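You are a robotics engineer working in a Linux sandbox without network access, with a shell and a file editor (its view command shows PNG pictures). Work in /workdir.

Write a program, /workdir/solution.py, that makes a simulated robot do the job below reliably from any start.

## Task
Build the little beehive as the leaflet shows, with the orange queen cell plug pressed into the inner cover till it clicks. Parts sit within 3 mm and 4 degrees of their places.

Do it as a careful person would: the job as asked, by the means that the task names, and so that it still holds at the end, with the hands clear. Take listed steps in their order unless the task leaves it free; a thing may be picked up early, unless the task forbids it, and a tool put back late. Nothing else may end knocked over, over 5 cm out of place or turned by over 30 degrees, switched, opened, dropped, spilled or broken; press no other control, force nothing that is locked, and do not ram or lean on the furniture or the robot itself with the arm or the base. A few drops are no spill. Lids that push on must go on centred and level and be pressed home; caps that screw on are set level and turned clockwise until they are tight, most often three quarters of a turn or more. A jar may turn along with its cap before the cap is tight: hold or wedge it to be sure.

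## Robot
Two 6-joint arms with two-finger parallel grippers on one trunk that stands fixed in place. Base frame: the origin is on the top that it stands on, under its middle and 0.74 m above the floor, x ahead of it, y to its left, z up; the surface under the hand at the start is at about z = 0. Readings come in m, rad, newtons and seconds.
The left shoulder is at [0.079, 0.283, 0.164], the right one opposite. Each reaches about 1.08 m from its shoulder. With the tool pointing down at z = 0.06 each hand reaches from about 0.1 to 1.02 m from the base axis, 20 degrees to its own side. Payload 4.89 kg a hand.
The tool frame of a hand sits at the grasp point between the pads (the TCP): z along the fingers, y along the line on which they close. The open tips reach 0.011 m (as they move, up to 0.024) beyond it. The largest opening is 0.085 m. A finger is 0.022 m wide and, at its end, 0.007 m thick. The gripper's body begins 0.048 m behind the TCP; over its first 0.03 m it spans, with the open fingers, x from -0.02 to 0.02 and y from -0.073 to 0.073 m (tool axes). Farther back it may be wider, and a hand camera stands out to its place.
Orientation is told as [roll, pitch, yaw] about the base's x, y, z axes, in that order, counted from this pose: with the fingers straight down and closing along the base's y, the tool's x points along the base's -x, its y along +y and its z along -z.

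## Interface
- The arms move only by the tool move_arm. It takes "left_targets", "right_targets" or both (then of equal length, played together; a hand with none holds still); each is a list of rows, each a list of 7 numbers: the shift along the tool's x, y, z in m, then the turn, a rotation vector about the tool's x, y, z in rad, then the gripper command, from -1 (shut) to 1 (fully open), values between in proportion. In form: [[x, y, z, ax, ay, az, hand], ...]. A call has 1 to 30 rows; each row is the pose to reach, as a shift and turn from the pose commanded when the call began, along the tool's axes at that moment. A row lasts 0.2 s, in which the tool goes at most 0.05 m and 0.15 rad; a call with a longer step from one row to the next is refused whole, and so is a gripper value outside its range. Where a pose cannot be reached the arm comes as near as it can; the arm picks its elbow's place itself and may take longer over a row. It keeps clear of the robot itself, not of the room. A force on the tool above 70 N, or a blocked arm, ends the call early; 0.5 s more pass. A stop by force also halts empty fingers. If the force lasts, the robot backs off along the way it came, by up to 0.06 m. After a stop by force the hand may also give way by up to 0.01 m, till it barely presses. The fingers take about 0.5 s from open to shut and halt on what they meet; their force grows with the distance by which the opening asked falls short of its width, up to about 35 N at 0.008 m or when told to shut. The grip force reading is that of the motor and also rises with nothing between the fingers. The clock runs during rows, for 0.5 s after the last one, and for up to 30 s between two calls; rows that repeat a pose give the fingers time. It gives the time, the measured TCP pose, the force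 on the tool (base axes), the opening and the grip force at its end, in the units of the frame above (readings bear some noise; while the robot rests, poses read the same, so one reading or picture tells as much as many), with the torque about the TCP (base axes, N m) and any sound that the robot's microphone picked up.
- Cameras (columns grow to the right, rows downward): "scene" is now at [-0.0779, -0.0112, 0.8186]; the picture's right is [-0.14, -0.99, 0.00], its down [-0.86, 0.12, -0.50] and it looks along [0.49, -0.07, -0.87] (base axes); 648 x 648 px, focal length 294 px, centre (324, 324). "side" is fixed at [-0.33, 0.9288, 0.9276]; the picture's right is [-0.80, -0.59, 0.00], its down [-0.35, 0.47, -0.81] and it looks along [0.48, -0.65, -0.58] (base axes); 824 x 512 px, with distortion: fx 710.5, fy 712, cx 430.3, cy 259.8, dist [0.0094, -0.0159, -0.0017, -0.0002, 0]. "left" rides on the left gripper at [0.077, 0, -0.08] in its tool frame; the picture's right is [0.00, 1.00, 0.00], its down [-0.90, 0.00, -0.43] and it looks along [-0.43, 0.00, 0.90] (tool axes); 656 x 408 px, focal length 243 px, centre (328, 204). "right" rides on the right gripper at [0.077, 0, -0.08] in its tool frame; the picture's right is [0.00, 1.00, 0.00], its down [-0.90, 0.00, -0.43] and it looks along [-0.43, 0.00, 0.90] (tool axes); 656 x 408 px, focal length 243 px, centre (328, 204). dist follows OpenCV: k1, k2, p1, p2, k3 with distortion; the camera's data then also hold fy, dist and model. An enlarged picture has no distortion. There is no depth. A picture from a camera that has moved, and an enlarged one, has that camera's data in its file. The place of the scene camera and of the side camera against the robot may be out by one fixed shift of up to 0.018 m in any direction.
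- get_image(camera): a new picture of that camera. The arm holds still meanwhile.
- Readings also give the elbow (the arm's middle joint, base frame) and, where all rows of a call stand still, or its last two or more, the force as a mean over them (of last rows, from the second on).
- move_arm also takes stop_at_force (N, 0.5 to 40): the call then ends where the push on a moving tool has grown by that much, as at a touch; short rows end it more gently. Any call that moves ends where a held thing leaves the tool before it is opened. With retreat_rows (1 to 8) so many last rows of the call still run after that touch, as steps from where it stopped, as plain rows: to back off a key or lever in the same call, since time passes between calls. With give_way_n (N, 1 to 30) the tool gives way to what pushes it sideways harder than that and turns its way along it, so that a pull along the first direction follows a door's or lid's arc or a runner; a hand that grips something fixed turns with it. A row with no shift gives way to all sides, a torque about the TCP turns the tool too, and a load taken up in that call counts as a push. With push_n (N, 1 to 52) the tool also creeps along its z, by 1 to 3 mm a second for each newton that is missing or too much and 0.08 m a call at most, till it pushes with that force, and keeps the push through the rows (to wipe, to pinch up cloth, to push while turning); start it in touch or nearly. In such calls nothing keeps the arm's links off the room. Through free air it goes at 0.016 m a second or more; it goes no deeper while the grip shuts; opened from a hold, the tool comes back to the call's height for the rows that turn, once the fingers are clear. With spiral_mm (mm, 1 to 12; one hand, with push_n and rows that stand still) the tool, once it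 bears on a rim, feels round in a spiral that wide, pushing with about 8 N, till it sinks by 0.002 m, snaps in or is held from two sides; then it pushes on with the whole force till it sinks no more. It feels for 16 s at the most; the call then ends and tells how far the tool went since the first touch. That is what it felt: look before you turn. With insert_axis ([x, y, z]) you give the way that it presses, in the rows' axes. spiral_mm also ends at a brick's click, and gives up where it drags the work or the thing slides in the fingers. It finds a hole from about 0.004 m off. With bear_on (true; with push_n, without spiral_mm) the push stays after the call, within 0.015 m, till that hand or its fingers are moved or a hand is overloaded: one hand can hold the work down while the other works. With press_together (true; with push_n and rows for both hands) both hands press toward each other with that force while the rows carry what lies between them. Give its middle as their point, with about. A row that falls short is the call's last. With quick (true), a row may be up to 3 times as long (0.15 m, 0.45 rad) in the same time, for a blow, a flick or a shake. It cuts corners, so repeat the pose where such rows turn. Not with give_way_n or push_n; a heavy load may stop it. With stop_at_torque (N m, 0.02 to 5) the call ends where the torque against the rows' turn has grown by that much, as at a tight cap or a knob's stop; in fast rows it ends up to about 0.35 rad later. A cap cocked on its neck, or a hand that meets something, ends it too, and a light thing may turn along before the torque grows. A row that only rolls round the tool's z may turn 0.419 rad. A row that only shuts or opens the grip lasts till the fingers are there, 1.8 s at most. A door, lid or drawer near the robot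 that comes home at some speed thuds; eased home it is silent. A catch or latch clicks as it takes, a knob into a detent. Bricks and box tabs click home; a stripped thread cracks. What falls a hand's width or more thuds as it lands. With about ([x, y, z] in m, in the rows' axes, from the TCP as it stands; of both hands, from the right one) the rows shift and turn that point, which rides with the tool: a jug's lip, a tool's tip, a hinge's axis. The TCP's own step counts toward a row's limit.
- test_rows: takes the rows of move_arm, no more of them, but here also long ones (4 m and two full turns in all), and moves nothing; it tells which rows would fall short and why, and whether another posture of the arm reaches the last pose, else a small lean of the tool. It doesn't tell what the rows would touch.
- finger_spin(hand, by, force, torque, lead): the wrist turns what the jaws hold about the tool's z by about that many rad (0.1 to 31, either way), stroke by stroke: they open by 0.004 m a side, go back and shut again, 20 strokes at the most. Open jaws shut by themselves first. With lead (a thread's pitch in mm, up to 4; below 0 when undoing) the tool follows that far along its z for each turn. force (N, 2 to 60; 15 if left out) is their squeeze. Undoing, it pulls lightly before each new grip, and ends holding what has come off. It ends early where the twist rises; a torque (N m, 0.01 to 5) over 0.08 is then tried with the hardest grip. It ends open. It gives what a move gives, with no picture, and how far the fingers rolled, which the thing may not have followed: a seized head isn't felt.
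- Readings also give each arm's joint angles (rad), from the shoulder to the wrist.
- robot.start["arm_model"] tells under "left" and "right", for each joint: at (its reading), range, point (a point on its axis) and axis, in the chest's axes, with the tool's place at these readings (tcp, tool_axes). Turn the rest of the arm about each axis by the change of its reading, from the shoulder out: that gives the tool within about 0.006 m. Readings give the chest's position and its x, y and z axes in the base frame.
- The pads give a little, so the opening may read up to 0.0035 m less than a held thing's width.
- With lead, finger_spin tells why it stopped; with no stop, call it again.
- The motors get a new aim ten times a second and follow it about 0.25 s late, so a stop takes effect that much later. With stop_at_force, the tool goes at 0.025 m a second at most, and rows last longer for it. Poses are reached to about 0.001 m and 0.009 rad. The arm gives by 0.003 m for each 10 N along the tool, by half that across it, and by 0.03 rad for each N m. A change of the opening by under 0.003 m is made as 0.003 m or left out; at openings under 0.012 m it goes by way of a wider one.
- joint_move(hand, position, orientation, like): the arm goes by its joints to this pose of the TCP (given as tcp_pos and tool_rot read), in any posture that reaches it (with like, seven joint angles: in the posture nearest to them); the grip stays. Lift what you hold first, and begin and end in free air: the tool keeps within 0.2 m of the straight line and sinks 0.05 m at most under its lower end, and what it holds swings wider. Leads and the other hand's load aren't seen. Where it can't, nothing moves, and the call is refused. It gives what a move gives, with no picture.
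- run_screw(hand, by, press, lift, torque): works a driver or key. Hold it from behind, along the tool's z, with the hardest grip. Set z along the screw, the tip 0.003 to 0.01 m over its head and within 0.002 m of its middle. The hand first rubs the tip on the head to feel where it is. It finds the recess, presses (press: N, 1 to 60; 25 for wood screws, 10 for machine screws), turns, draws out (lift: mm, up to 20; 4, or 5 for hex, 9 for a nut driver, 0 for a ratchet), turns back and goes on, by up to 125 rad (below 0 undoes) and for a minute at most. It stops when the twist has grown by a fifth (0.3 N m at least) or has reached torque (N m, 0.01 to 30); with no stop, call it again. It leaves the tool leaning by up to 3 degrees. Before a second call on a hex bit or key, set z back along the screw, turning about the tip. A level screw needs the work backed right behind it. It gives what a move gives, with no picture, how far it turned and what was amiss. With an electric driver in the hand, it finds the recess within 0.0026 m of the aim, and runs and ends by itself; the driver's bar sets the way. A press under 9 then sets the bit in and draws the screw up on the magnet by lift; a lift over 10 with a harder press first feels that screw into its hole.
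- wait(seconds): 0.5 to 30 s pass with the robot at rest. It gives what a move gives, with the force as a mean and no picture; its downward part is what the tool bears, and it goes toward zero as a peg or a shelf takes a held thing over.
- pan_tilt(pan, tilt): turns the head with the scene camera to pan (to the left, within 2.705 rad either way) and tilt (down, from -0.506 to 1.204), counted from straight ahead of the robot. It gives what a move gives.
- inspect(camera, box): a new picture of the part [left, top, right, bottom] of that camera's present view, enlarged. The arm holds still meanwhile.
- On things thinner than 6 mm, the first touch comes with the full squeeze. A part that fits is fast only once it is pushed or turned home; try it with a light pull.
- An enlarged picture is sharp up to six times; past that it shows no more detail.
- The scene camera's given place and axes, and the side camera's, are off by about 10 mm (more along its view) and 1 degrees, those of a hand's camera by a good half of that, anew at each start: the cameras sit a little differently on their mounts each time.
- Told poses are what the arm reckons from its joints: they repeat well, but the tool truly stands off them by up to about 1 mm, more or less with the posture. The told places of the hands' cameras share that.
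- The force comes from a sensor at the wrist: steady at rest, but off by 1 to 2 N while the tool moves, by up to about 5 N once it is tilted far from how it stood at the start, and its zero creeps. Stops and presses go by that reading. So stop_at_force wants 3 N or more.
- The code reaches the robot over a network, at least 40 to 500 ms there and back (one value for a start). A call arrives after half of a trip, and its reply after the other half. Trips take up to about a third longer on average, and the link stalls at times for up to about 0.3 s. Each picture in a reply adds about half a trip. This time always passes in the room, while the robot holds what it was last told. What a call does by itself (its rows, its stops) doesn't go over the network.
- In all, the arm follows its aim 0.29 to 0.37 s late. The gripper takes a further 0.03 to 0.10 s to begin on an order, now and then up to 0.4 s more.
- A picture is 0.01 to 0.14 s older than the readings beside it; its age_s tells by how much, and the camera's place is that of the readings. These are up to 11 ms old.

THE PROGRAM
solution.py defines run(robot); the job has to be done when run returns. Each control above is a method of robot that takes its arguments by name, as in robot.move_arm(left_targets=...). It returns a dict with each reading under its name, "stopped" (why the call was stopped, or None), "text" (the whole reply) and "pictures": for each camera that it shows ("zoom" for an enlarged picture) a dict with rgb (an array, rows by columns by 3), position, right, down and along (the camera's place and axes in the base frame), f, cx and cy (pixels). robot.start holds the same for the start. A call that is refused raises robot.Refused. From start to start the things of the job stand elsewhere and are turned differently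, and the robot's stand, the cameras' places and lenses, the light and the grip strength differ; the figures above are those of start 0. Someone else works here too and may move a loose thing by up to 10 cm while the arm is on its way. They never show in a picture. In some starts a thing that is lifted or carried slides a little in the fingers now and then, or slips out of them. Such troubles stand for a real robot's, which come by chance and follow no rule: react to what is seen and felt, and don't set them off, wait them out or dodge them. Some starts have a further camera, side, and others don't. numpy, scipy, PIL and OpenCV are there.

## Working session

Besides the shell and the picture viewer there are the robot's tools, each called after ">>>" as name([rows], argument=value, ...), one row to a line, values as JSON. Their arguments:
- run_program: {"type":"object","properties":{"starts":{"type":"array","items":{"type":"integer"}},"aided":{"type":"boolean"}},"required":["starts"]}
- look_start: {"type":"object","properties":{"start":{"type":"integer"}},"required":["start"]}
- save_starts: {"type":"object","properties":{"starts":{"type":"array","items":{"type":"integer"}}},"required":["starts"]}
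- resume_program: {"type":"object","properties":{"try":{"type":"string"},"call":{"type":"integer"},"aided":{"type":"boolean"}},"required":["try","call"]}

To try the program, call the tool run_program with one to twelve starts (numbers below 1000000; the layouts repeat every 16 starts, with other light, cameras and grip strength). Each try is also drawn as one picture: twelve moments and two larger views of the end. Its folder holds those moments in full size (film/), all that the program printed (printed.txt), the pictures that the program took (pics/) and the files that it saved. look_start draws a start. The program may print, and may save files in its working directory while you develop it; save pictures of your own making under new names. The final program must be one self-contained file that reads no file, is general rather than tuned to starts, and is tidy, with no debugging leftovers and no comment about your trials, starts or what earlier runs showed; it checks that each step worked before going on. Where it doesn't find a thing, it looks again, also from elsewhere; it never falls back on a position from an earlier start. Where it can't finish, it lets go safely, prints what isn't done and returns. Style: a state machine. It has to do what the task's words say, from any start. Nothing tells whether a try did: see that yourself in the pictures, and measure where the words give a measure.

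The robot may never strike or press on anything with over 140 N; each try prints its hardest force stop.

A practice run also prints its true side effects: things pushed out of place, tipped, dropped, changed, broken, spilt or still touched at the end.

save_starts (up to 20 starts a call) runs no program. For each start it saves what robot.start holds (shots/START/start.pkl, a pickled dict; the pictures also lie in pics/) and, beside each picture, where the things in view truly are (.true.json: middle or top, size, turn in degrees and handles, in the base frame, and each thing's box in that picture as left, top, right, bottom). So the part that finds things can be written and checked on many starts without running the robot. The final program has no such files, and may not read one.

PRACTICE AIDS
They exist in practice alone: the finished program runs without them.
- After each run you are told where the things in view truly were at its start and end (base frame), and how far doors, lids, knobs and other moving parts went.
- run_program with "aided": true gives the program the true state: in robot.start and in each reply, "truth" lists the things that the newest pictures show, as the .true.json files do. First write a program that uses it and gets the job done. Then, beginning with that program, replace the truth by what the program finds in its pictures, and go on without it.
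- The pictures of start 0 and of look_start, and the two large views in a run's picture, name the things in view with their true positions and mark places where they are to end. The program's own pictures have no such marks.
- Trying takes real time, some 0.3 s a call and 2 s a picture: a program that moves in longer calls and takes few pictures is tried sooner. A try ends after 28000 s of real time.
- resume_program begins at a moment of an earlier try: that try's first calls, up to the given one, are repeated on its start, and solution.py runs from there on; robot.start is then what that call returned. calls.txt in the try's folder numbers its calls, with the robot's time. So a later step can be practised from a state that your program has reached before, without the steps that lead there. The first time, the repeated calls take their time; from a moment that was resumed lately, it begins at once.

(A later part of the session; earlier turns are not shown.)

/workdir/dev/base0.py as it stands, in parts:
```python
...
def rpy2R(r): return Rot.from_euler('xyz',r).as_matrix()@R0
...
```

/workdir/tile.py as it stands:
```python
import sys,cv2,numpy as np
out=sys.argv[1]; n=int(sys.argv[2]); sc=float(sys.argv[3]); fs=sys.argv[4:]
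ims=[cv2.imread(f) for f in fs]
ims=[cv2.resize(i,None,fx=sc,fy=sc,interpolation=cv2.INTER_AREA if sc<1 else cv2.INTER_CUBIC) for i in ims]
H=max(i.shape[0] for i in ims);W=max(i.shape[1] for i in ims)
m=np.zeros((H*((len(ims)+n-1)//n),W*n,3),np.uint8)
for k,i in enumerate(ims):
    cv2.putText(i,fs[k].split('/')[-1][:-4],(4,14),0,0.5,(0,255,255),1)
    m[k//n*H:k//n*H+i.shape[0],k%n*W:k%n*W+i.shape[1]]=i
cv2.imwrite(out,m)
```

>>> run_program(starts=[0])

```text
start 0: the program ran to its end; ended at 108 s after 65 calls; force stops 0; side effects: none; picture: runs/005_start0/film.png
truly, at the start (base frame, m): hive floor middle [0.403, 0.01, 0.068], turned 85.0 degrees; blue side board middle [0.204, 0.277, 0.069], turned -104.0 degrees; blue side board middle [0.247, 0.266, 0.069], turned -104.0 degrees; yellow entrance board middle [0.289, 0.256, 0.069], turned -104.0 degrees; white vent board middle [0.332, 0.245, 0.069], turned -104.0 degrees; wax frame middle [0.172, -0.138, 0.058], turned -111.0 degrees; wax frame middle [0.156, -0.181, 0.058], turned -111.0 degrees; wax frame middle [0.139, -0.224, 0.058], turned -111.0 degrees; fondant feeder middle [0.264, -0.376, 0.05], turned -128.0 degrees; inner cover middle [0.502, 0.266, 0.014], turned -91.0 degrees; hive roof middle [0.528, -0.237, 0.034], turned -174.0 degrees; queen cell plug middle [0.559, -0.102, 0.008], turned -126.0 degrees; beehive leaflet middle [0.708, 0.29, 0.133], turned -89.0 degrees; cell block middle [0.226, -0.03, 0.017], turned -90.0 degrees
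truly, at the end (base frame, m): hive floor middle [0.403, 0.01, 0.068], turned 85.0 degrees; blue side board middle [0.204, 0.277, 0.069], turned -104.0 degrees; blue side board middle [0.247, 0.266, 0.069], turned -104.0 degrees; yellow entrance board middle [0.289, 0.256, 0.069], turned -104.0 degrees; white vent board middle [0.332, 0.245, 0.069], turned -104.0 degrees; wax frame middle [0.172, -0.138, 0.058], turned -111.0 degrees; wax frame middle [0.156, -0.181, 0.058], turned -111.0 degrees; wax frame middle [0.139, -0.224, 0.058], turned -111.0 degrees; fondant feeder middle [0.272, -0.383, 0.05], turned -126.0 degrees; inner cover middle [0.502, 0.266, 0.014], turned -91.0 degrees; hive roof middle [0.528, -0.237, 0.034], turned -174.0 degrees; queen cell plug middle [0.559, -0.102, 0.008], turned -126.0 degrees; board rack middle [0.268, 0.261, 0.013], turned -104.0 degrees; cell block middle [0.226, -0.03, 0.017], turned -90.0 degrees; frame rack middle [0.156, -0.181, 0.011], turned -111.0 degrees; hand brush middle [0.74, -0.42, 0.039], turned -82.0 degrees
```

```bash
cd /workdir; ls runs/005_start0/pics/*zoom.png | wc -l; F=($(ls runs/005_start0/pics/*zoom.png)); python3 tile.py tmp/a.png 2 1.0 ${F[@]:0:8}; python3 tile.py tmp/b.png 2 1.0 ${F[@]:8:6};python3 tile.py tmp/c.png 2 1.0 ${F[@]:14:6}
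```

```text
20
```

View /workdir/tmp/a.png

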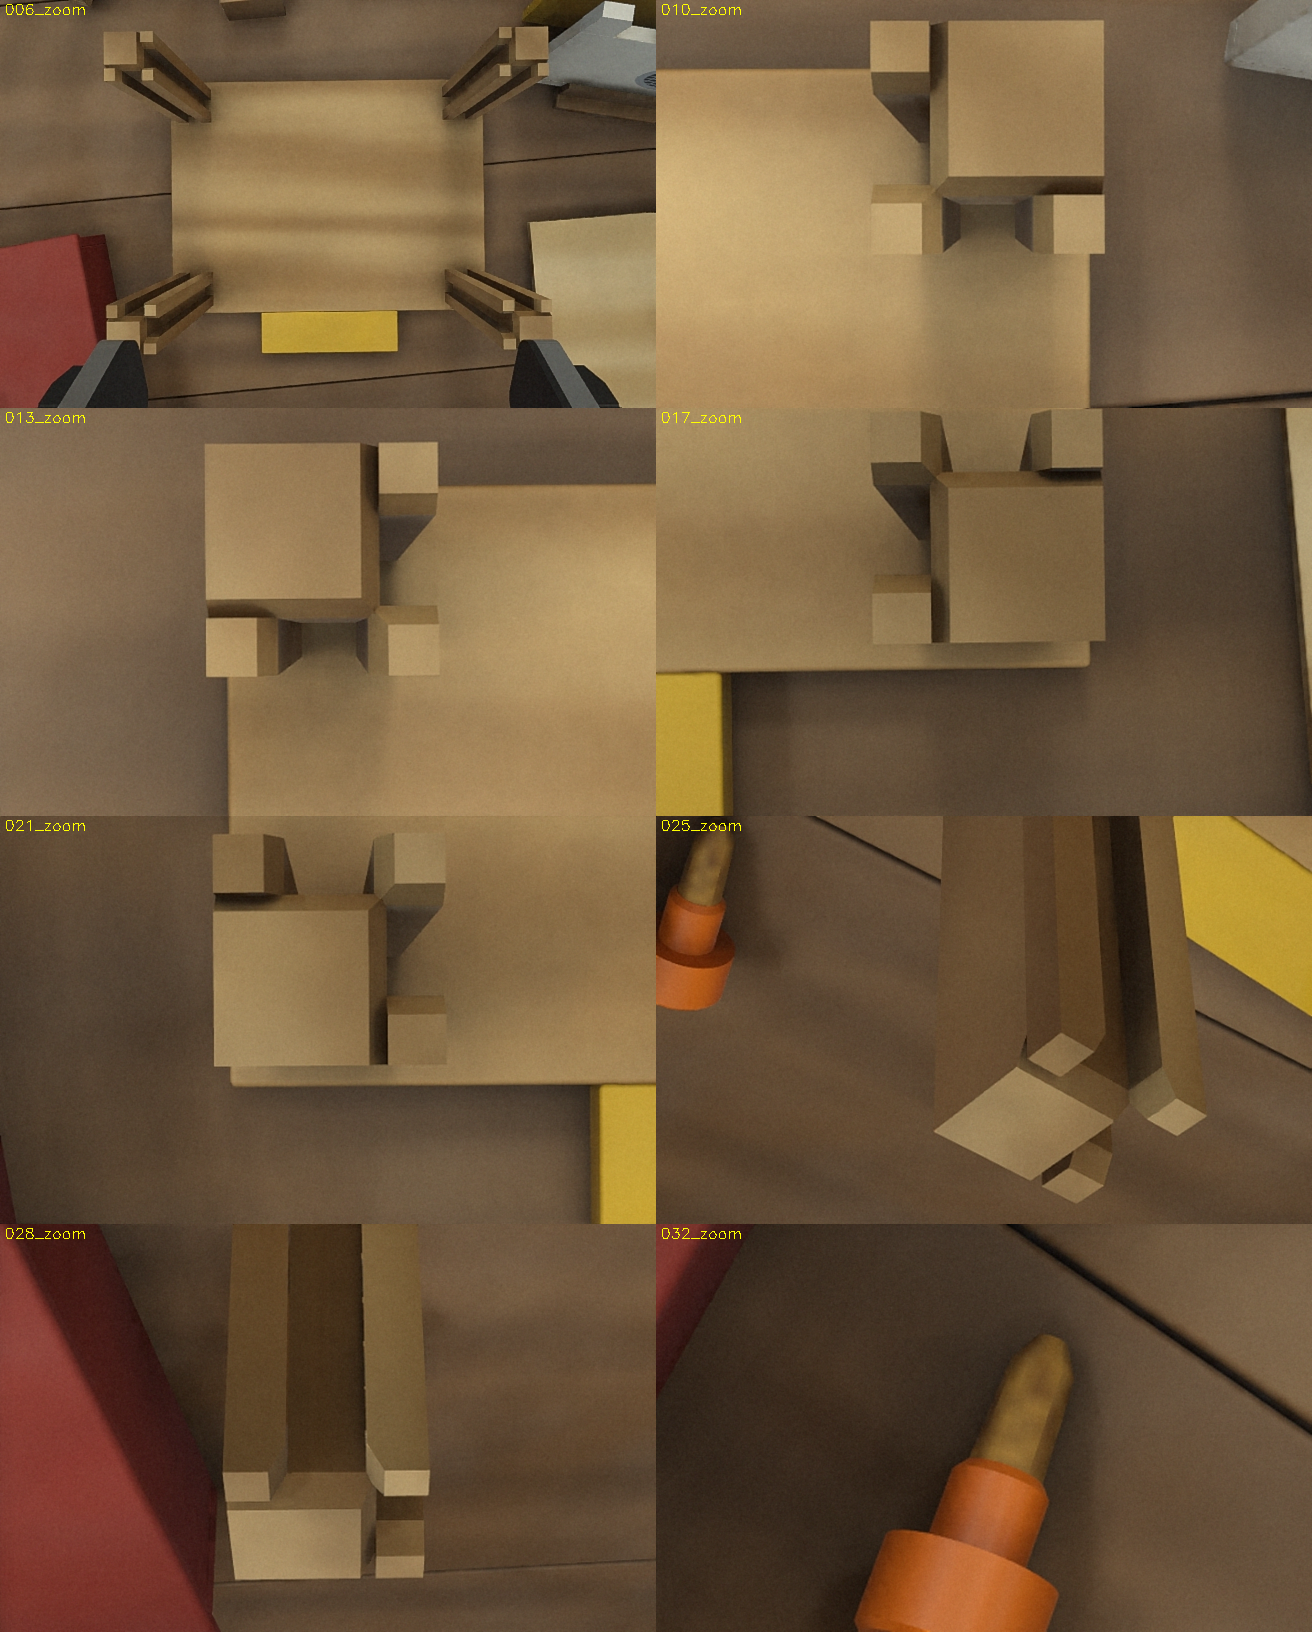

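View /workdir/tmp/b.png

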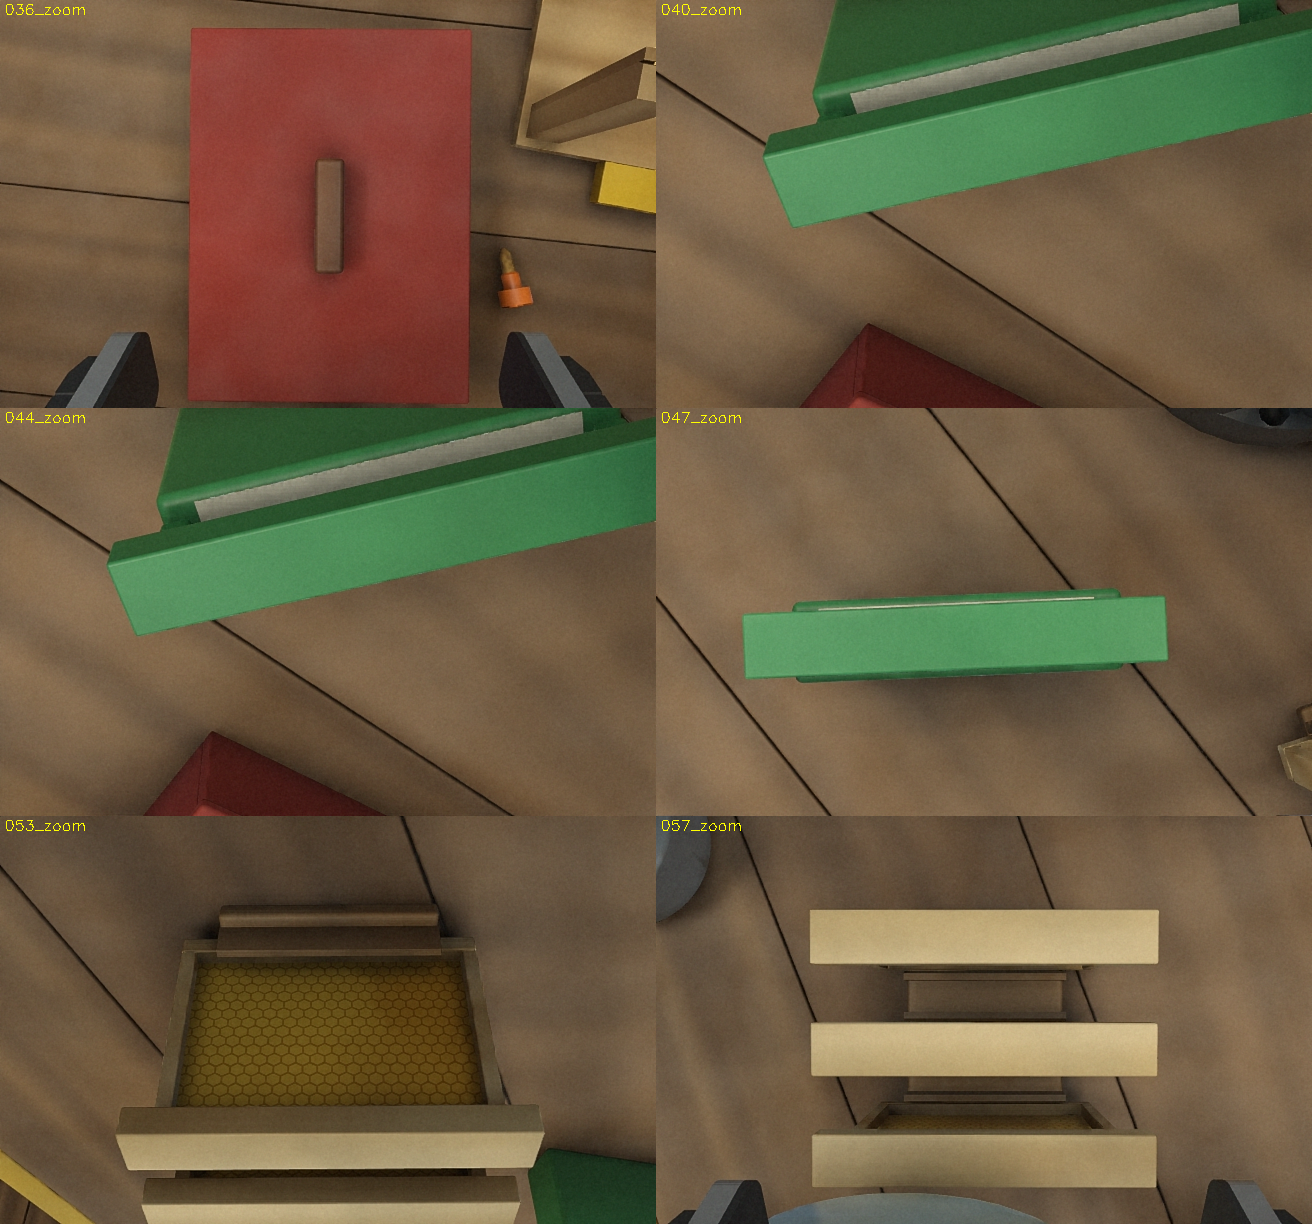

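View /workdir/tmp/c.png

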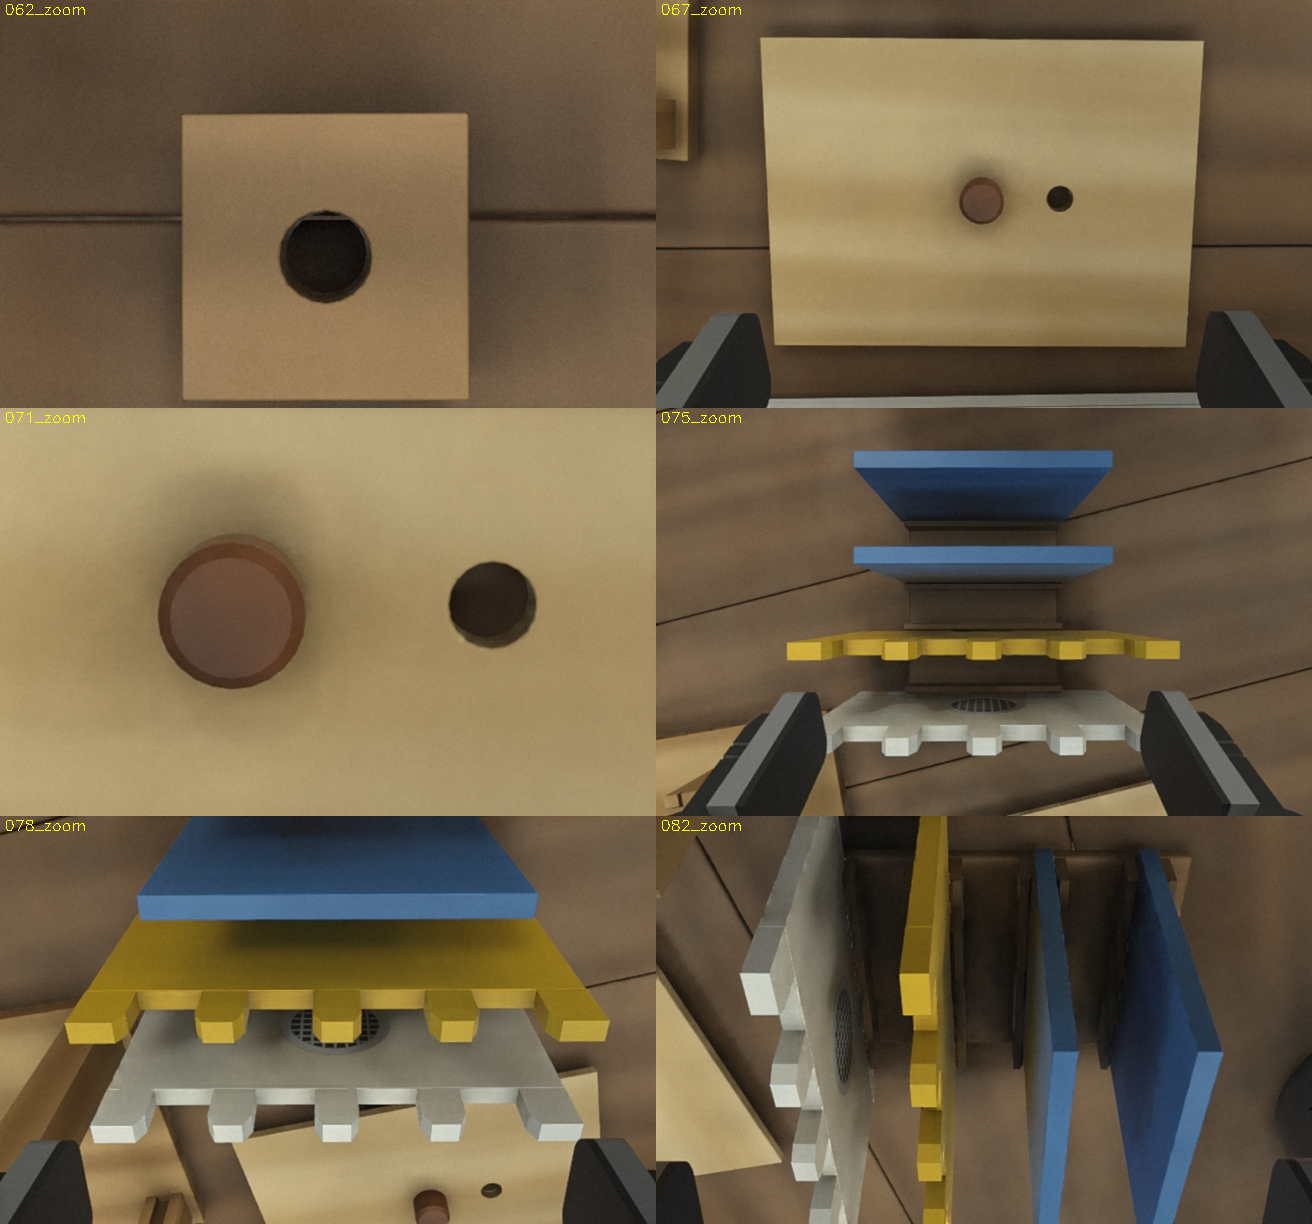

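```bash
cd /workdir; cat runs/005_start0/calls.txt | tr '\n' ';'; python3 - <<'EOF'
import pickle,numpy as np,glob
exec(open('dev/base0.py').read())
np.set_printoptions(precision=4,suppress=True)
for s in [0,16,32,1,2,3,4,5]:
    d=pickle.load(open(f'shots/{s}/start.pkl','rb'))
    for h in('left','right'):
        c=d['pictures'][h];R=rpy2R(d[h+'_tool_rot'])
        print(s,h,R.T@(c['position']-d[h+'_tcp_pos']),R.T@c['along'],R.T@c['right'], np.array(d['arm_model'][h]['tcp'])+d['chest position']-d[h+'_tcp_pos'],d[h+'_joint angles'])
EOF
```

```text
1 1.7 s move_arm;2 3.6 s move_arm;3 5.8 s move_arm;4 7.2 s move_arm;5 7.8 s inspect;6 10.2 s move_arm;7 11.6 s move_arm;8 12.2 s inspect;9 14.6 s move_arm;10 16.1 s move_arm;11 16.6 s inspect;12 19.3 s move_arm;13 20.8 s move_arm;14 21.4 s inspect;15 23.9 s move_arm;16 25.3 s move_arm;17 25.9 s inspect;18 29.0 s move_arm;19 30.4 s move_arm;20 30.9 s inspect;21 33.6 s move_arm;22 35.0 s move_arm;23 35.5 s inspect;24 38.8 s move_arm;25 40.3 s move_arm;26 40.8 s inspect;27 43.1 s move_arm;28 44.5 s move_arm;29 45.1 s inspect;30 48.1 s move_arm;31 49.5 s move_arm;32 50.2 s inspect;33 52.0 s move_arm;34 53.4 s move_arm;35 54.0 s inspect;36 56.4 s move_arm;37 57.9 s move_arm;38 58.5 s inspect;39 61.5 s move_arm;40 66.0 s move_arm;41 67.5 s move_arm;42 68.0 s inspect;43 71.1 s move_arm;44 72.5 s move_arm;45 73.1 s inspect;46 77.5 s move_arm;47 80.0 s move_arm;48 81.5 s move_arm;49 82.0 s inspect;50 85.4 s move_arm;51 87.6 s move_arm;52 89.0 s move_arm;53 89.6 s inspect;54 91.2 s move_arm;55 92.6 s move_arm;56 93.1 s inspect;57 95.6 s move_arm;58 97.1 s move_arm;59 97.6 s inspect;60 100.0 s move_arm;61 101.3 s move_arm;62 101.9 s inspect;63 105.7 s move_arm;64 107.1 s move_arm;65 107.7 s inspect;0 left [ 0.0775 -0.001  -0.0806] [-0.4308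 -0.0001  0.9025] [0.0002 1.     0.0001] [-0.0001  0.0002  0.0002] [-0.14, -0.065, 0.0, 1.606, 1.539, 1.571, -0.14]
0 right [ 0.0759  0.0009 -0.0804] [-0.4305 -0.0001  0.9025] [-0.0008  1.     -0.0003] [0.0001 0.0001 0.0003] [0.3, 0.138, 0.0, 1.504, 1.642, 1.571, 0.298]
16 left [ 0.0796 -0.0003 -0.0793] [-0.4313  0.0012  0.9022] [ 0.0002  1.     -0.0013] [ 0.     -0.0001 -0.0002] [-0.15, 0.237, 0.0, 1.466, 1.703, 1.571, -0.15]
16 right [ 0.0757  0.0003 -0.0805] [-0.4318  0.001   0.9019] [ 0.0008  1.     -0.0008] [ 0.0001 -0.0001  0.    ] [0.394, 0.248, 0.0, 1.424, 1.67, 1.569, 0.398]
32 left [ 0.0762  0.0005 -0.0805] [-0.4297  0.      0.903 ] [-0.0011  1.     -0.0004] [0.0001 0.     0.0003] [-0.208, 0.03, 0.0, 1.667, 1.696, 1.571, -0.208]
32 right [ 0.0779 -0.0005 -0.0805] [-0.4298  0.0001  0.9029] [-0.0011  1.     -0.0006] [0.0001 0.     0.0002] [0.286, 0.126, 0.0, 1.525, 1.651, 1.571, 0.286]
1 left [ 0.0763  0.0001 -0.0802] [-0.4307  0.0007  0.9025] [-0.0005  1.     -0.0011] [-0.0003  0.0002 -0.0002] [-0.705, -0.264, 0.0, 1.881, 1.618, 1.571, -0.705]
1 right [ 0.0778  0.0004 -0.0805] [-0.4302  0.001   0.9027] [-0.0007  1.     -0.0014] [-0.0002  0.0001  0.    ] [0.74, 0.169, 0.0, 1.346, 1.513, 1.569, 0.744]
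2 left [ 0.078  -0.0003 -0.0805] [-0.4299  0.0003  0.9029] [-0.001   1.     -0.0009] [-0.0001  0.0001  0.0001] [-0.244, -0.113, 0.0, 1.901, 1.789, 1.569, -0.243]
2 right [ 0.0756  0.0007 -0.0806] [-0.4292 -0.0003  0.9032] [-0.0011  1.     -0.0002] [-0.0001 -0.0001 -0.0001] [0.307, 0.147, 0.0, 1.384, 1.531, 1.569, 0.307]
3 left [ 0.0775 -0.0007 -0.0807] [-0.4311 -0.0003  0.9023] [0.     1.     0.0003] [ 0.0001 -0.0002  0.    ] [-0.108, -0.248, 0.0, 1.976, 1.728, 1.571, -0.108]
3 right [ 0.076   0.001  -0.0806] [-0.4306 -0.0003  0.9025] [0.0002 1.     0.0003] [ 0.     -0.0003  0.    ] [0.225, 0.077, 0.0, 1.705, 1.782, 1.571, 0.225]
4 left [ 0.0761  0.     -0.0806] [-0.4298  0.0005  0.903 ] [-0.0007  1.     -0.0009] [-0.0002 -0.0001  0.    ] [0.141, -0.578, 0.0, 2.248, 1.669, 1.571, 0.141]
4 right [ 0.0782  0.0004 -0.0804] [-0.4309  0.      0.9024] [0.0003 1.     0.    ] [-0.0001  0.      0.0001] [0.007, 0.255, 0.0, 1.473, 1.728, 1.571, 0.007]
5 left [ 0.0775  0.0008 -0.0807] [-0.431  -0.0004  0.9024] [0.0007 1.     0.0008] [0.0001 0.     0.0001] [0.021, -0.145, 0.0, 1.7, 1.555, 1.571, 0.019]
5 right [ 0.0762 -0.0014 -0.0804] [-0.4307  0.0001  0.9024] [0.0002 1.     0.    ] [-0.0002 -0.0003  0.0001] [0.251, 0.175, 0.0, 1.422, 1.597, 1.571, 0.251]
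```

View /workdir/runs/005_start0/film.png

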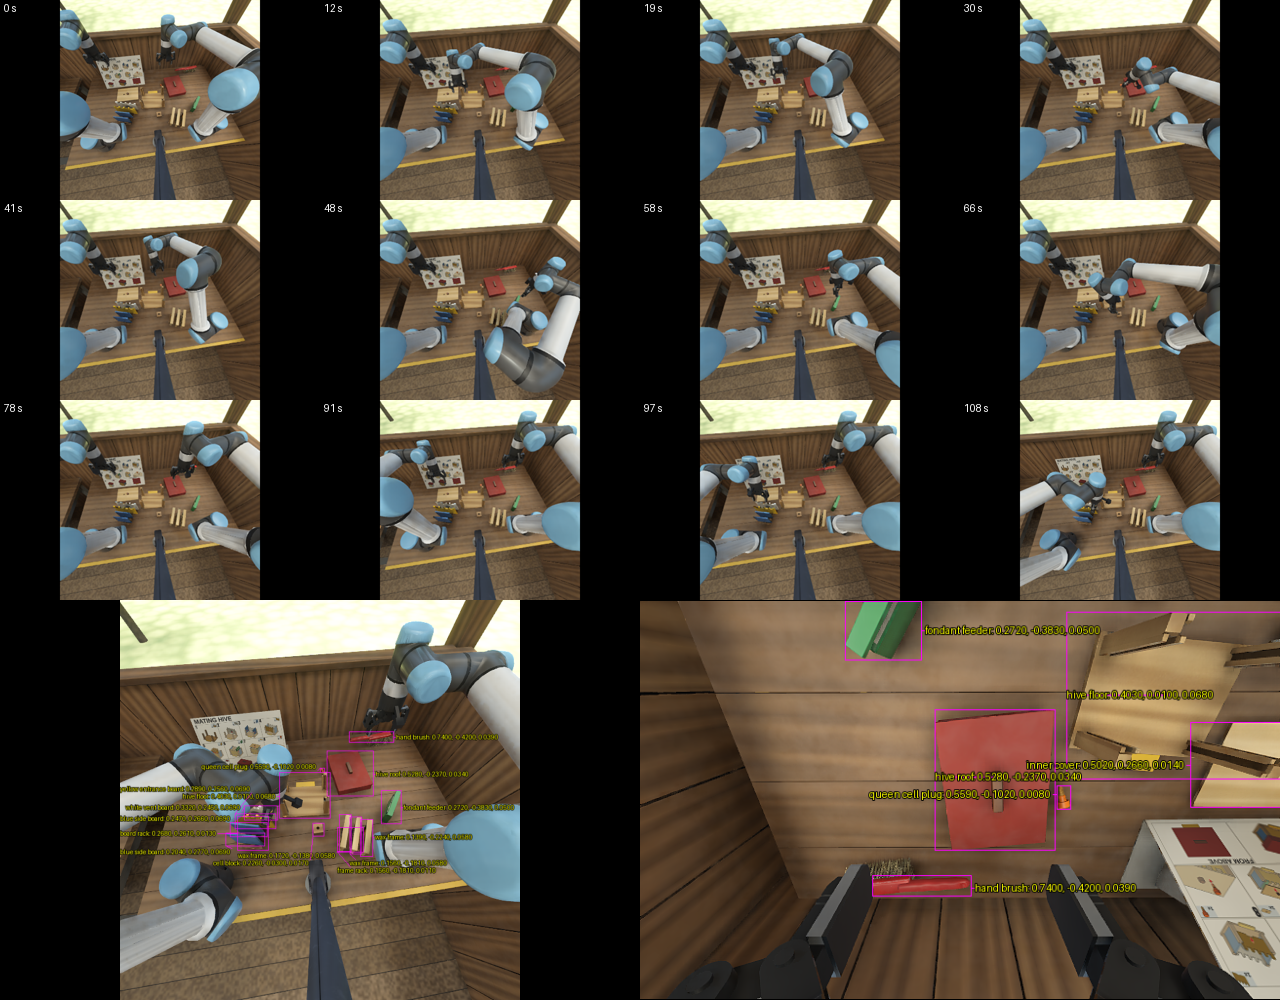

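```bash
cd /workdir; mkdir -p src; cat > src/10_geometry.py <<'EOF'
import itertools
import math

import cv2
import numpy as np
from scipy.spatial import ConvexHull
from scipy.spatial.transform import Rotation

MM = 0.001
DEG = math.pi / 180
UP = np.array([0.0, 0.0, 1.0])


# ---------------------------------------------------------------- rigid poses (4 x 4 matrices)

def pose(position=(0, 0, 0), rotation=None):
    matrix = np.eye(4)
    matrix[:3, 3] = position
    if rotation is not None:
        matrix[:3, :3] = rotation
    return matrix


def shift(x=0.0, y=0.0, z=0.0):
    return pose((x, y, z))


def turn(x=0.0, y=0.0, z=0.0):
    """The pose that turns by the rotation vector (x, y, z)."""
    return pose(rotation=Rotation.from_rotvec([x, y, z]).as_matrix())


def inverse(matrix):
    return pose(-matrix[:3, :3].T @ matrix[:3, 3], matrix[:3, :3].T)


def apply(matrix, points):
    return np.asarray(points) @ matrix[:3, :3].T + matrix[:3, 3]


def twist(matrix):
    """Shift and rotation vector of a pose, as six numbers."""
    return np.r_[matrix[:3, 3], Rotation.from_matrix(matrix[:3, :3]).as_rotvec()]


def from_twist(six):
    return pose(six[:3], Rotation.from_rotvec(six[3:]).as_matrix())


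def apart(first, second):
    """Distance and angle between two poses."""
    six = twist(inverse(first) @ second)
    return float(np.linalg.norm(six[:3])), float(np.linalg.norm(six[3:]))


def yaw_of(matrix):
    return math.atan2(matrix[1, 0], matrix[0, 0])


def wrap(angle):
    return (angle + math.pi) % (2 * math.pi) - math.pi


def unit(vectors):
    vectors = np.asarray(vectors, float)
    return vectors / np.maximum(np.linalg.norm(vectors, axis=-1, keepdims=True), 1e-12)


# ---------------------------------------------------------------- shapes made of convex pieces

class Piece:
    """A convex solid of one colour, given by its corners in mm."""

    def __init__(self, colour, corners):
        self.colour = colour
        self.corners = np.unique(np.round(np.asarray(corners, float), 4), axis=0) * MM
        self.hull = ConvexHull(self.corners)
        self.planes = np.unique(np.round(self.hull.equations, 6), axis=0)

    def creases(self):
        """Each edge as its two ends and the normals of the two faces that meet there."""
        hull = self.hull
        for i, (triangle, neighbours) in enumerate(zip(hull.simplices, hull.neighbors)):
            for k, j in enumerate(neighbours):
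                if j > i and hull.equations[i, :3] @ hull.equations[j, :3] < 0.9999:
                    start, end = self.corners[np.delete(triangle, k)]
                    yield start, end, hull.equations[i, :3], hull.equations[j, :3]

    def depth(self, points):
        """How far points lie outside the piece (negative inside); a lower bound near corners."""
        return (points @ self.planes[:, :3].T + self.planes[:, 3]).max(axis=-1)


def block(colour, xs, ys, zs, bevel_x=(0, 0), bevel_y=(0, 0), bevel_z=0):
    """A box whose upper edges may be bevelled."""
    corners = list(itertools.product(xs, ys, (zs[0], zs[1] - bevel_z)))
    top_xs = (xs[0] + np.sign(xs[1] - xs[0]) * bevel_x[0], xs[1] - np.sign(xs[1] - xs[0]) * bevel_x[1])
    top_ys = (ys[0] + np.sign(ys[1] - ys[0]) * bevel_y[0], ys[1] - np.sign(ys[1] - ys[0]) * bevel_y[1])
    return Piece(colour, corners + list(itertools.product(top_xs, top_ys, zs[1:])))


def round_piece(colour, profile, sides=32):
    """A solid of revolution about z from (radius, height) pairs."""
    angles = np.arange(sides) * 2 * math.pi / sides
    return Piece(colour, [(r * math.cos(a), r * math.sin(a), z) for r, z in profile for a in angles])


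class Shape:
    """A rigid thing: its pieces, points along its edges and points on its faces."""

    def __init__(self, pieces, holes=(), spacing=2.5):
        self.pieces = pieces
        self.corners = np.vstack([piece.corners for piece in pieces])
        self.low, self.high = self.corners.min(axis=0), self.corners.max(axis=0)
        self.middle = (self.low + self.high) / 2
        self.radius = float(np.linalg.norm(self.high - self.middle))
        self._sample_edges(spacing * MM, holes)
        self._sample_faces(2 * spacing * MM)

    def depth(self, points):
        return np.min([piece.depth(points) for piece in self.pieces], axis=0)

    def _sample_edges(self, spacing, holes):
        rows = []
        for piece in self.pieces:
            for start, end, first, second in piece.creases():
                length = np.linalg.norm(end - start)
                count = max(1, round(length / spacing))
                for part in (np.arange(count) + 0.5) / count:
                    rows.append(np.r_[start + part * (end - start), (end - start) / length, first, second])
        rows = np.array(rows)
        points, first, second = rows[:, :3], rows[:, 6:9], rows[:, 9:]
        bare = ((self.depth(points + 0.2 * MM * first - 0.1 * MM * second) > 0)
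                & (self.depth(points + 0.2 * MM * second - 0.1 * MM * first) > 0))
        rims = [np.r_[np.array([x + r * math.cos(a), y + r * math.sin(a), z]) * MM,
                      -math.sin(a), math.cos(a), 0, UP, -math.cos(a), -math.sin(a), 0]
                for x, y, z, r in holes for a in np.arange(24) * math.pi / 12]
        rows = np.vstack([rows[bare]] + rims)
        self.edge_points, self.edge_tangents = rows[:, :3], rows[:, 3:6]
        self.edge_normals = rows[:, 6:].reshape(-1, 2, 3)
        self.edge_sharp = np.einsum('ij,ij->i', rows[:, 6:9], rows[:, 9:]) < 0.8

    def _sample_faces(self, spacing):
        random = np.random.default_rng(0)
        points, normals, colours = [], [], []
        for piece in self.pieces:
            triangles = piece.corners[piece.hull.simplices]
            areas = np.linalg.norm(np.cross(triangles[:, 1] - triangles[:, 0],
                                            triangles[:, 2] - triangles[:, 0]), axis=1) / 2
            count = max(12, round(areas.sum() / spacing ** 2))
            chosen = np.searchsorted(np.cumsum(areas), (np.arange(count) + 0.5) / count * areas.sum())
            points.append(np.einsum('ij,ijk->ik', random.dirichlet(np.ones(3), count), triangles[chosen]))
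            normals.append(piece.hull.equations[chosen, :3])
            colours += [piece.colour] * count
        points, normals = np.vstack(points), np.vstack(normals)
        bare = random.permutation(np.flatnonzero(self.depth(points + 0.2 * MM * normals) > 0))
        self.face_points, self.face_normals = points[bare], normals[bare]
        self.face_colours = np.array(colours)[bare]


def hidden_by(pieces, eye, points, margin):
    """Which points the pieces, grown by the margin, hide from the eye; all in the pieces' frame."""
    hidden = np.zeros(len(points), bool)
    for piece in pieces:
        at_eye = piece.planes[:, :3] @ eye + piece.planes[:, 3] - margin
        at_point = points @ piece.planes[:, :3].T + piece.planes[:, 3] - margin
        with np.errstate(divide='ignore', invalid='ignore'):
            crossing = at_eye / (at_eye - at_point)
        missed = ((at_eye > 0) & (at_point > 0)).any(axis=1)
        enter = np.where((at_eye > 0) & (at_point <= 0), crossing, 0).max(axis=1)
        leave = np.where((at_eye <= 0) & (at_point > 0), crossing, 1).min(axis=1)
        hidden |= ~missed & (enter < leave)
    return hidden
EOF
cat > src/20_parts.py <<'EOF'


# ---------------------------------------------------------------- the kit, in mm
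# The hive's frame: origin under the middle of the floor, x to the right and y to the back for
# someone who faces the landing board. Each part's origin lies under its middle.

WOOD, WHITE, YELLOW, BLUE, GREEN, RED, ORANGE, WAX, BROWN, DARK = range(10)
FLOOR_TOP, POST_TOP = 12, 136
BOARD_HEIGHT, NOTCH_FLOOR = 122, 108
NOTCHES = (-60, -20, 20, 60)
FRAME_HEIGHT, BAR_HEIGHT = 100, 10
COVER_TOP, KNOB_TOP, HOLE_X = 6, 28, -38
ROOF_TOP, ROOF_INSIDE, HANDLE_TOP = 46, 40, 68


def floor_shape():
    pieces = [block(WOOD, (-115, 115), (-85, 85), (0, FLOOR_TOP)),
              block(YELLOW, (-50, 50), (-115, -85), (0, FLOOR_TOP))]
    heights = (FLOOR_TOP, POST_TOP)
    for sx, sy in itertools.product((-1, 1), repeat=2):
        for xs, ys, bevel_x, bevel_y in (((91, 109), (61, 79), (2, 0), (2, 0)),
                                         ((85, 91), (71.8, 79), (0, 0), (2, 0)),
                                         ((101.8, 109), (55, 61), (2, 0), (0, 0)),
                                         ((85, 92.2), (55, 62.2), (0, 2), (0, 2))):
            pieces.append(block(WOOD, np.multiply(xs, sx), np.multiply(ys, sy), heights, bevel_x, bevel_y, 5))
    return Shape(pieces)


def toothed_board_shape(colour):
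    pieces = [block(colour, (-90, 90), (-4, 4), (0, NOTCH_FLOOR))]
    limits = [-90] + [x + side * 12 for x in NOTCHES for side in (-1, 1)] + [90]
    for left, right in zip(limits[::2], limits[1::2]):
        bevels = (2 * (left > -90), 2 * (right < 90))
        pieces.append(block(colour, (left, right), (-4, 4), (NOTCH_FLOOR, BOARD_HEIGHT), bevels, bevel_z=5))
    return Shape(pieces)


def frame_shape():
    under = FRAME_HEIGHT - BAR_HEIGHT
    return Shape([block(WOOD, (-11, 11), (-71, 71), (under, FRAME_HEIGHT)),
                  block(WOOD, (-8, 8), (-58, -52), (0, under)),
                  block(WOOD, (-8, 8), (52, 58), (0, under)),
                  block(WOOD, (-8, 8), (-52, 52), (0, 6)),
                  block(WAX, (-2, 2), (-52, 52), (6, under))])


def feeder_shape():
    under = FRAME_HEIGHT - BAR_HEIGHT
    return Shape([block(GREEN, (-11, 11), (-71, 71), (under, FRAME_HEIGHT)),
                  block(GREEN, (-15, 15), (-58, 58), (0, 76))])


SHAPES = {
    'floor': floor_shape(),
    'vent board': toothed_board_shape(WHITE),
    'side board': Shape([block(BLUE, (-59.5, 59.5), (-4, 4), (0, BOARD_HEIGHT))]),
    'entrance board': toothed_board_shape(YELLOW),
    'frame': frame_shape(),
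    'feeder': feeder_shape(),
    'cover': Shape([block(WOOD, (-109, 109), (-79, 79), (0, COVER_TOP)),
                    round_piece(BROWN, ((11, COVER_TOP), (11, KNOB_TOP - 2), (9, KNOB_TOP)))],
                   holes=[(HOLE_X, 0, COVER_TOP, 6.5)]),
    'plug': Shape([round_piece(ORANGE, ((11, 32), (11, 42))),
                   round_piece(ORANGE, ((5, 18), (6.4, 20), (6.4, 32))),
                   round_piece(BROWN, ((2, 0), (4, 4), (4.8, 18)))], spacing=1.0),
    'roof': Shape([block(RED, (-121, 121), (-91, 91), (0, ROOF_TOP)),
                   block(BROWN, (-35, 35), (-8, 8), (ROOF_TOP, HANDLE_TOP))]),
    'cell block': Shape([block(BROWN, (-22, 22), (-22, 22), (0, 34))], holes=[(0, 0, 34, 7)]),
}
EOF
cat > dev/vis0.py <<'EOF'
# prototype fitting engine, used for measuring the geometry
import json,glob
class View:
    def __init__(s,c,cam=None):
        s.rgb=c['rgb']; s.f=c['f']; s.c=np.array([c['cx'],c['cy']]); s.cam=cam
        R=np.array([c['right'],c['down'],c['along']]).T
        u,_,v=np.linalg.svd(R); s.told=pose(c['position'],u@v)
        s.fix=np.eye(4)
        s.img=cv2.GaussianBlur(np.log(s.rgb.astype(np.float32)+25),(0,0),0.8)
        s.h,s.w=s.rgb.shape[:2]
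    @property
    def T(s): return s.told@s.fix
    def proj(s,P):
        q=apply(inverse(s.T),P); return q[:,:2]/q[:,2:]*s.f+s.c-0.5,q
def load(path):
    c=json.load(open(path[:-4]+'.json')); c={k:(np.array(v) if isinstance(v,list) else v) for k,v in c.items()}
    c['rgb']=cv2.imread(path)[:,:,::-1].copy(); return c
def visible(v,sh,T,others=()):
    eye=apply(inverse(T),v.T[:3,3])
    f=np.einsum('ijk,ik->ij',sh.edge_normals,eye-sh.edge_points)>0
    ok=np.where(sh.edge_sharp,f.any(1),f[:,0]!=f[:,1])
    uv,q=v.proj(apply(T,sh.edge_points))
    ok&=(q[:,2]>0.02)&(uv[:,0]>3)&(uv[:,0]<v.w-4)&(uv[:,1]>3)&(uv[:,1]<v.h-4)
    i=np.flatnonzero(ok)
    i=i[~hidden_by(sh.pieces,eye,sh.edge_points[i],-0.0001)]
    for s2,T2 in others:
        M=inverse(T2)@T
        i=i[~hidden_by(s2.pieces,apply(M,eye),apply(M,sh.edge_points[i]),0.001)]
    return i
def measure(v,sh,T,L,others=()):
    i=visible(v,sh,T,others)
    P=apply(T,sh.edge_points[i]); uv,q=v.proj(P); uv2,_=v.proj(P+sh.edge_tangents[i]@T[:3,:3].T*1e-4)
    t=unit(uv2-uv); n=np.c_[-t[:,1],t[:,0]]
    if len(i)==0: return i,uv,n,np.zeros((0,1)),np.zeros((0,1))
    o=np.arange(-L-2,L+3)
    prof=0
    for k in(-2,0,2):
        xy=(uv[:,None]+n[:,None]*o[None,:,None]+t[:,None]*k).astype(np.float32)
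        prof=prof+cv2.remap(v.img,xy[...,0],xy[...,1],cv2.INTER_LINEAR,borderMode=cv2.BORDER_REPLICATE)/3
    g=np.linalg.norm(prof[:,2:]-prof[:,:-2],axis=2)
    a,b,c=g[:,:-2],g[:,1:-1],g[:,2:]
    pk=(b>a)&(b>=c)&(b>0.04)
    off=o[2:-2]+0.5*(a-c)/np.minimum(a-2*b+c,-1e-6)
    return i,uv,n,off,np.where(pk,b,0)
def draw(v,items,sc=1,col=(0,255,0)):
    im=cv2.resize(v.rgb,None,fx=sc,fy=sc,interpolation=cv2.INTER_CUBIC).copy()
    for k,(sh,T) in enumerate(items):
        i=visible(v,sh,T,items[:k]+items[k+1:]); uv,_=v.proj(apply(T,sh.edge_points[i]))
        for u in (uv+0.5)*sc-0.5: cv2.circle(im,(int(round(u[0]*16)),int(round(u[1]*16))),8,col,-1,cv2.LINE_AA,4)
    return im[:,:,::-1]
def solve(views,objs,cams,sched,verbose=False,free=None,perview=0):
    # objs: list of [shape,T,views idx]; cams: dict name->fix
    names=list(cams); n=6*len(objs)+6*len(names)
    for Lmm in sched:
        for v in views: v.fix=cams[v.cam]
        M=[]
        for k,(sh,T,vi) in enumerate(objs):
            for j in vi:
                v=views[j]; d=np.linalg.norm(v.T[:3,3]-apply(T,sh.middle)); L=int(min(120,max(2,Lmm*MM*v.f/d)))
                M.append((k,j,L)+measure(v,sh,T,L,[(o[0],o[1]) for o in objs if o[1] is not T]))
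        for it in range(5):
            H=np.zeros((n,n)); g=np.zeros(n); res=[]
            for v in views: v.fix=cams[v.cam]
            for k,j,L,i,uv0,nn,off,st in M:
                if len(i)==0: continue
                v=views[j]; sh,T,_=objs[k]; P=apply(T,sh.edge_points[i]); uv,q=v.proj(P)
                r=off-np.einsum('ij,ij->i',uv-uv0,nn)[:,None]
                sg=max(0.7,L*0.6*0.8**it)
                w=np.minimum(st,0.25)/(1+(r/sg)**2)**2
                b=w.argmax(1); r=r[np.arange(len(b)),b]; w=w.max(1)/0.25
                Jq=np.c_[nn,-np.einsum('ij,ij->i',nn,q[:,:2]/q[:,2:])]*v.f/q[:,2:]
                Jo=Jq@(v.T[:3,:3].T@T[:3,:3])
                J=np.zeros((len(i),n)); J[:,6*k:6*k+6]=np.c_[Jo,np.cross(sh.edge_points[i],Jo)]
                c=6*len(objs)+6*names.index(v.cam); J[:,c:c+6]=-np.c_[Jq,np.cross(q,Jq)]
                s=(q[:,2]/v.f/0.0003)**2; w2=w*s/ max(1,len(i)/200)
                H+=J.T@(J*w2[:,None]); g+=J.T@(w2*r); res.append((k,j,i,r*q[:,2]/v.f*1000,w,nn))
            for k,o in enumerate(objs):
                p=np.array([1/0.02]*3+[1/0.1]*3)**2; H[6*k:6*k+6,6*k:6*k+6]+=np.diag(p)
                if free is None or k not in free:
                    for a in(3,4): H[6*k+a,6*k+a]+=1e12
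            for a,nm in enumerate(names):
                c=6*len(objs)+6*a; p=np.array([1/0.005]*3+[1/0.01]*3)**2
                H[c:c+6,c:c+6]+=np.diag(p); g[c:c+6]-=p*twist(cams[nm])
            dx=np.linalg.solve(H,g)
            for k,o in enumerate(objs): o[1]=o[1]@from_twist(dx[6*k:6*k+6])
            for a,nm in enumerate(names): c=6*len(objs)+6*a; cams[nm]=cams[nm]@from_twist(dx[c:c+6])
        if verbose: print(Lmm,[np.round(twist(o[1])*[1e3,1e3,1e3,1/DEG,1/DEG,1/DEG],2) for o in objs],{k:np.round(twist(c)*[1e3,1e3,1e3,1/DEG,1/DEG,1/DEG],2) for k,c in cams.items()})
    for v in views: v.fix=cams[v.cam]
    return res
EOF
cat > dev/geo1.py <<'EOF'
for f in('src/10_geometry.py','src/20_parts.py','dev/vis0.py'): exec(open(f).read())
np.set_printoptions(precision=3,suppress=True,linewidth=160)
fs=sorted(glob.glob('runs/005_start0/pics/*zoom.png'))
V=[View(load(f),'right' if k<15 else 'left') for k,f in enumerate(fs)]
def up(x,y,z,a): return shift(x,y,z)@turn(z=a*DEG)
objs=[[SHAPES['floor'],up(0.403,0.01,0,85)@shift(y=0.015),[0,1,2,3,4,5,6,8]],
 [SHAPES['roof'],up(0.528,-0.237,0,-174),[8]],[SHAPES['cell block'],up(0.226,-0.03,0,-90),[14]]]
objs+=[[SHAPES['frame'],up(x,y,0.008,-111),[12,13]] for x,y in((0.172,-0.138),(0.156,-0.181),(0.139,-0.224))]
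cams={'right':np.eye(4),'left':np.eye(4)}
for v in V: v.fix=cams[v.cam]
ims=[draw(V[k],[(o[0],o[1]) for o in objs]) for k in(0,1,5,8,12,14)]
cv2.imwrite('tmp/a.png',np.vstack([np.hstack(ims[i:i+2]) for i in(0,2,4)]))
EOF
time python3 dev/geo1.py
```

```text
real	0m2.047s
user	0m1.845s
sys	0m0.330s
```

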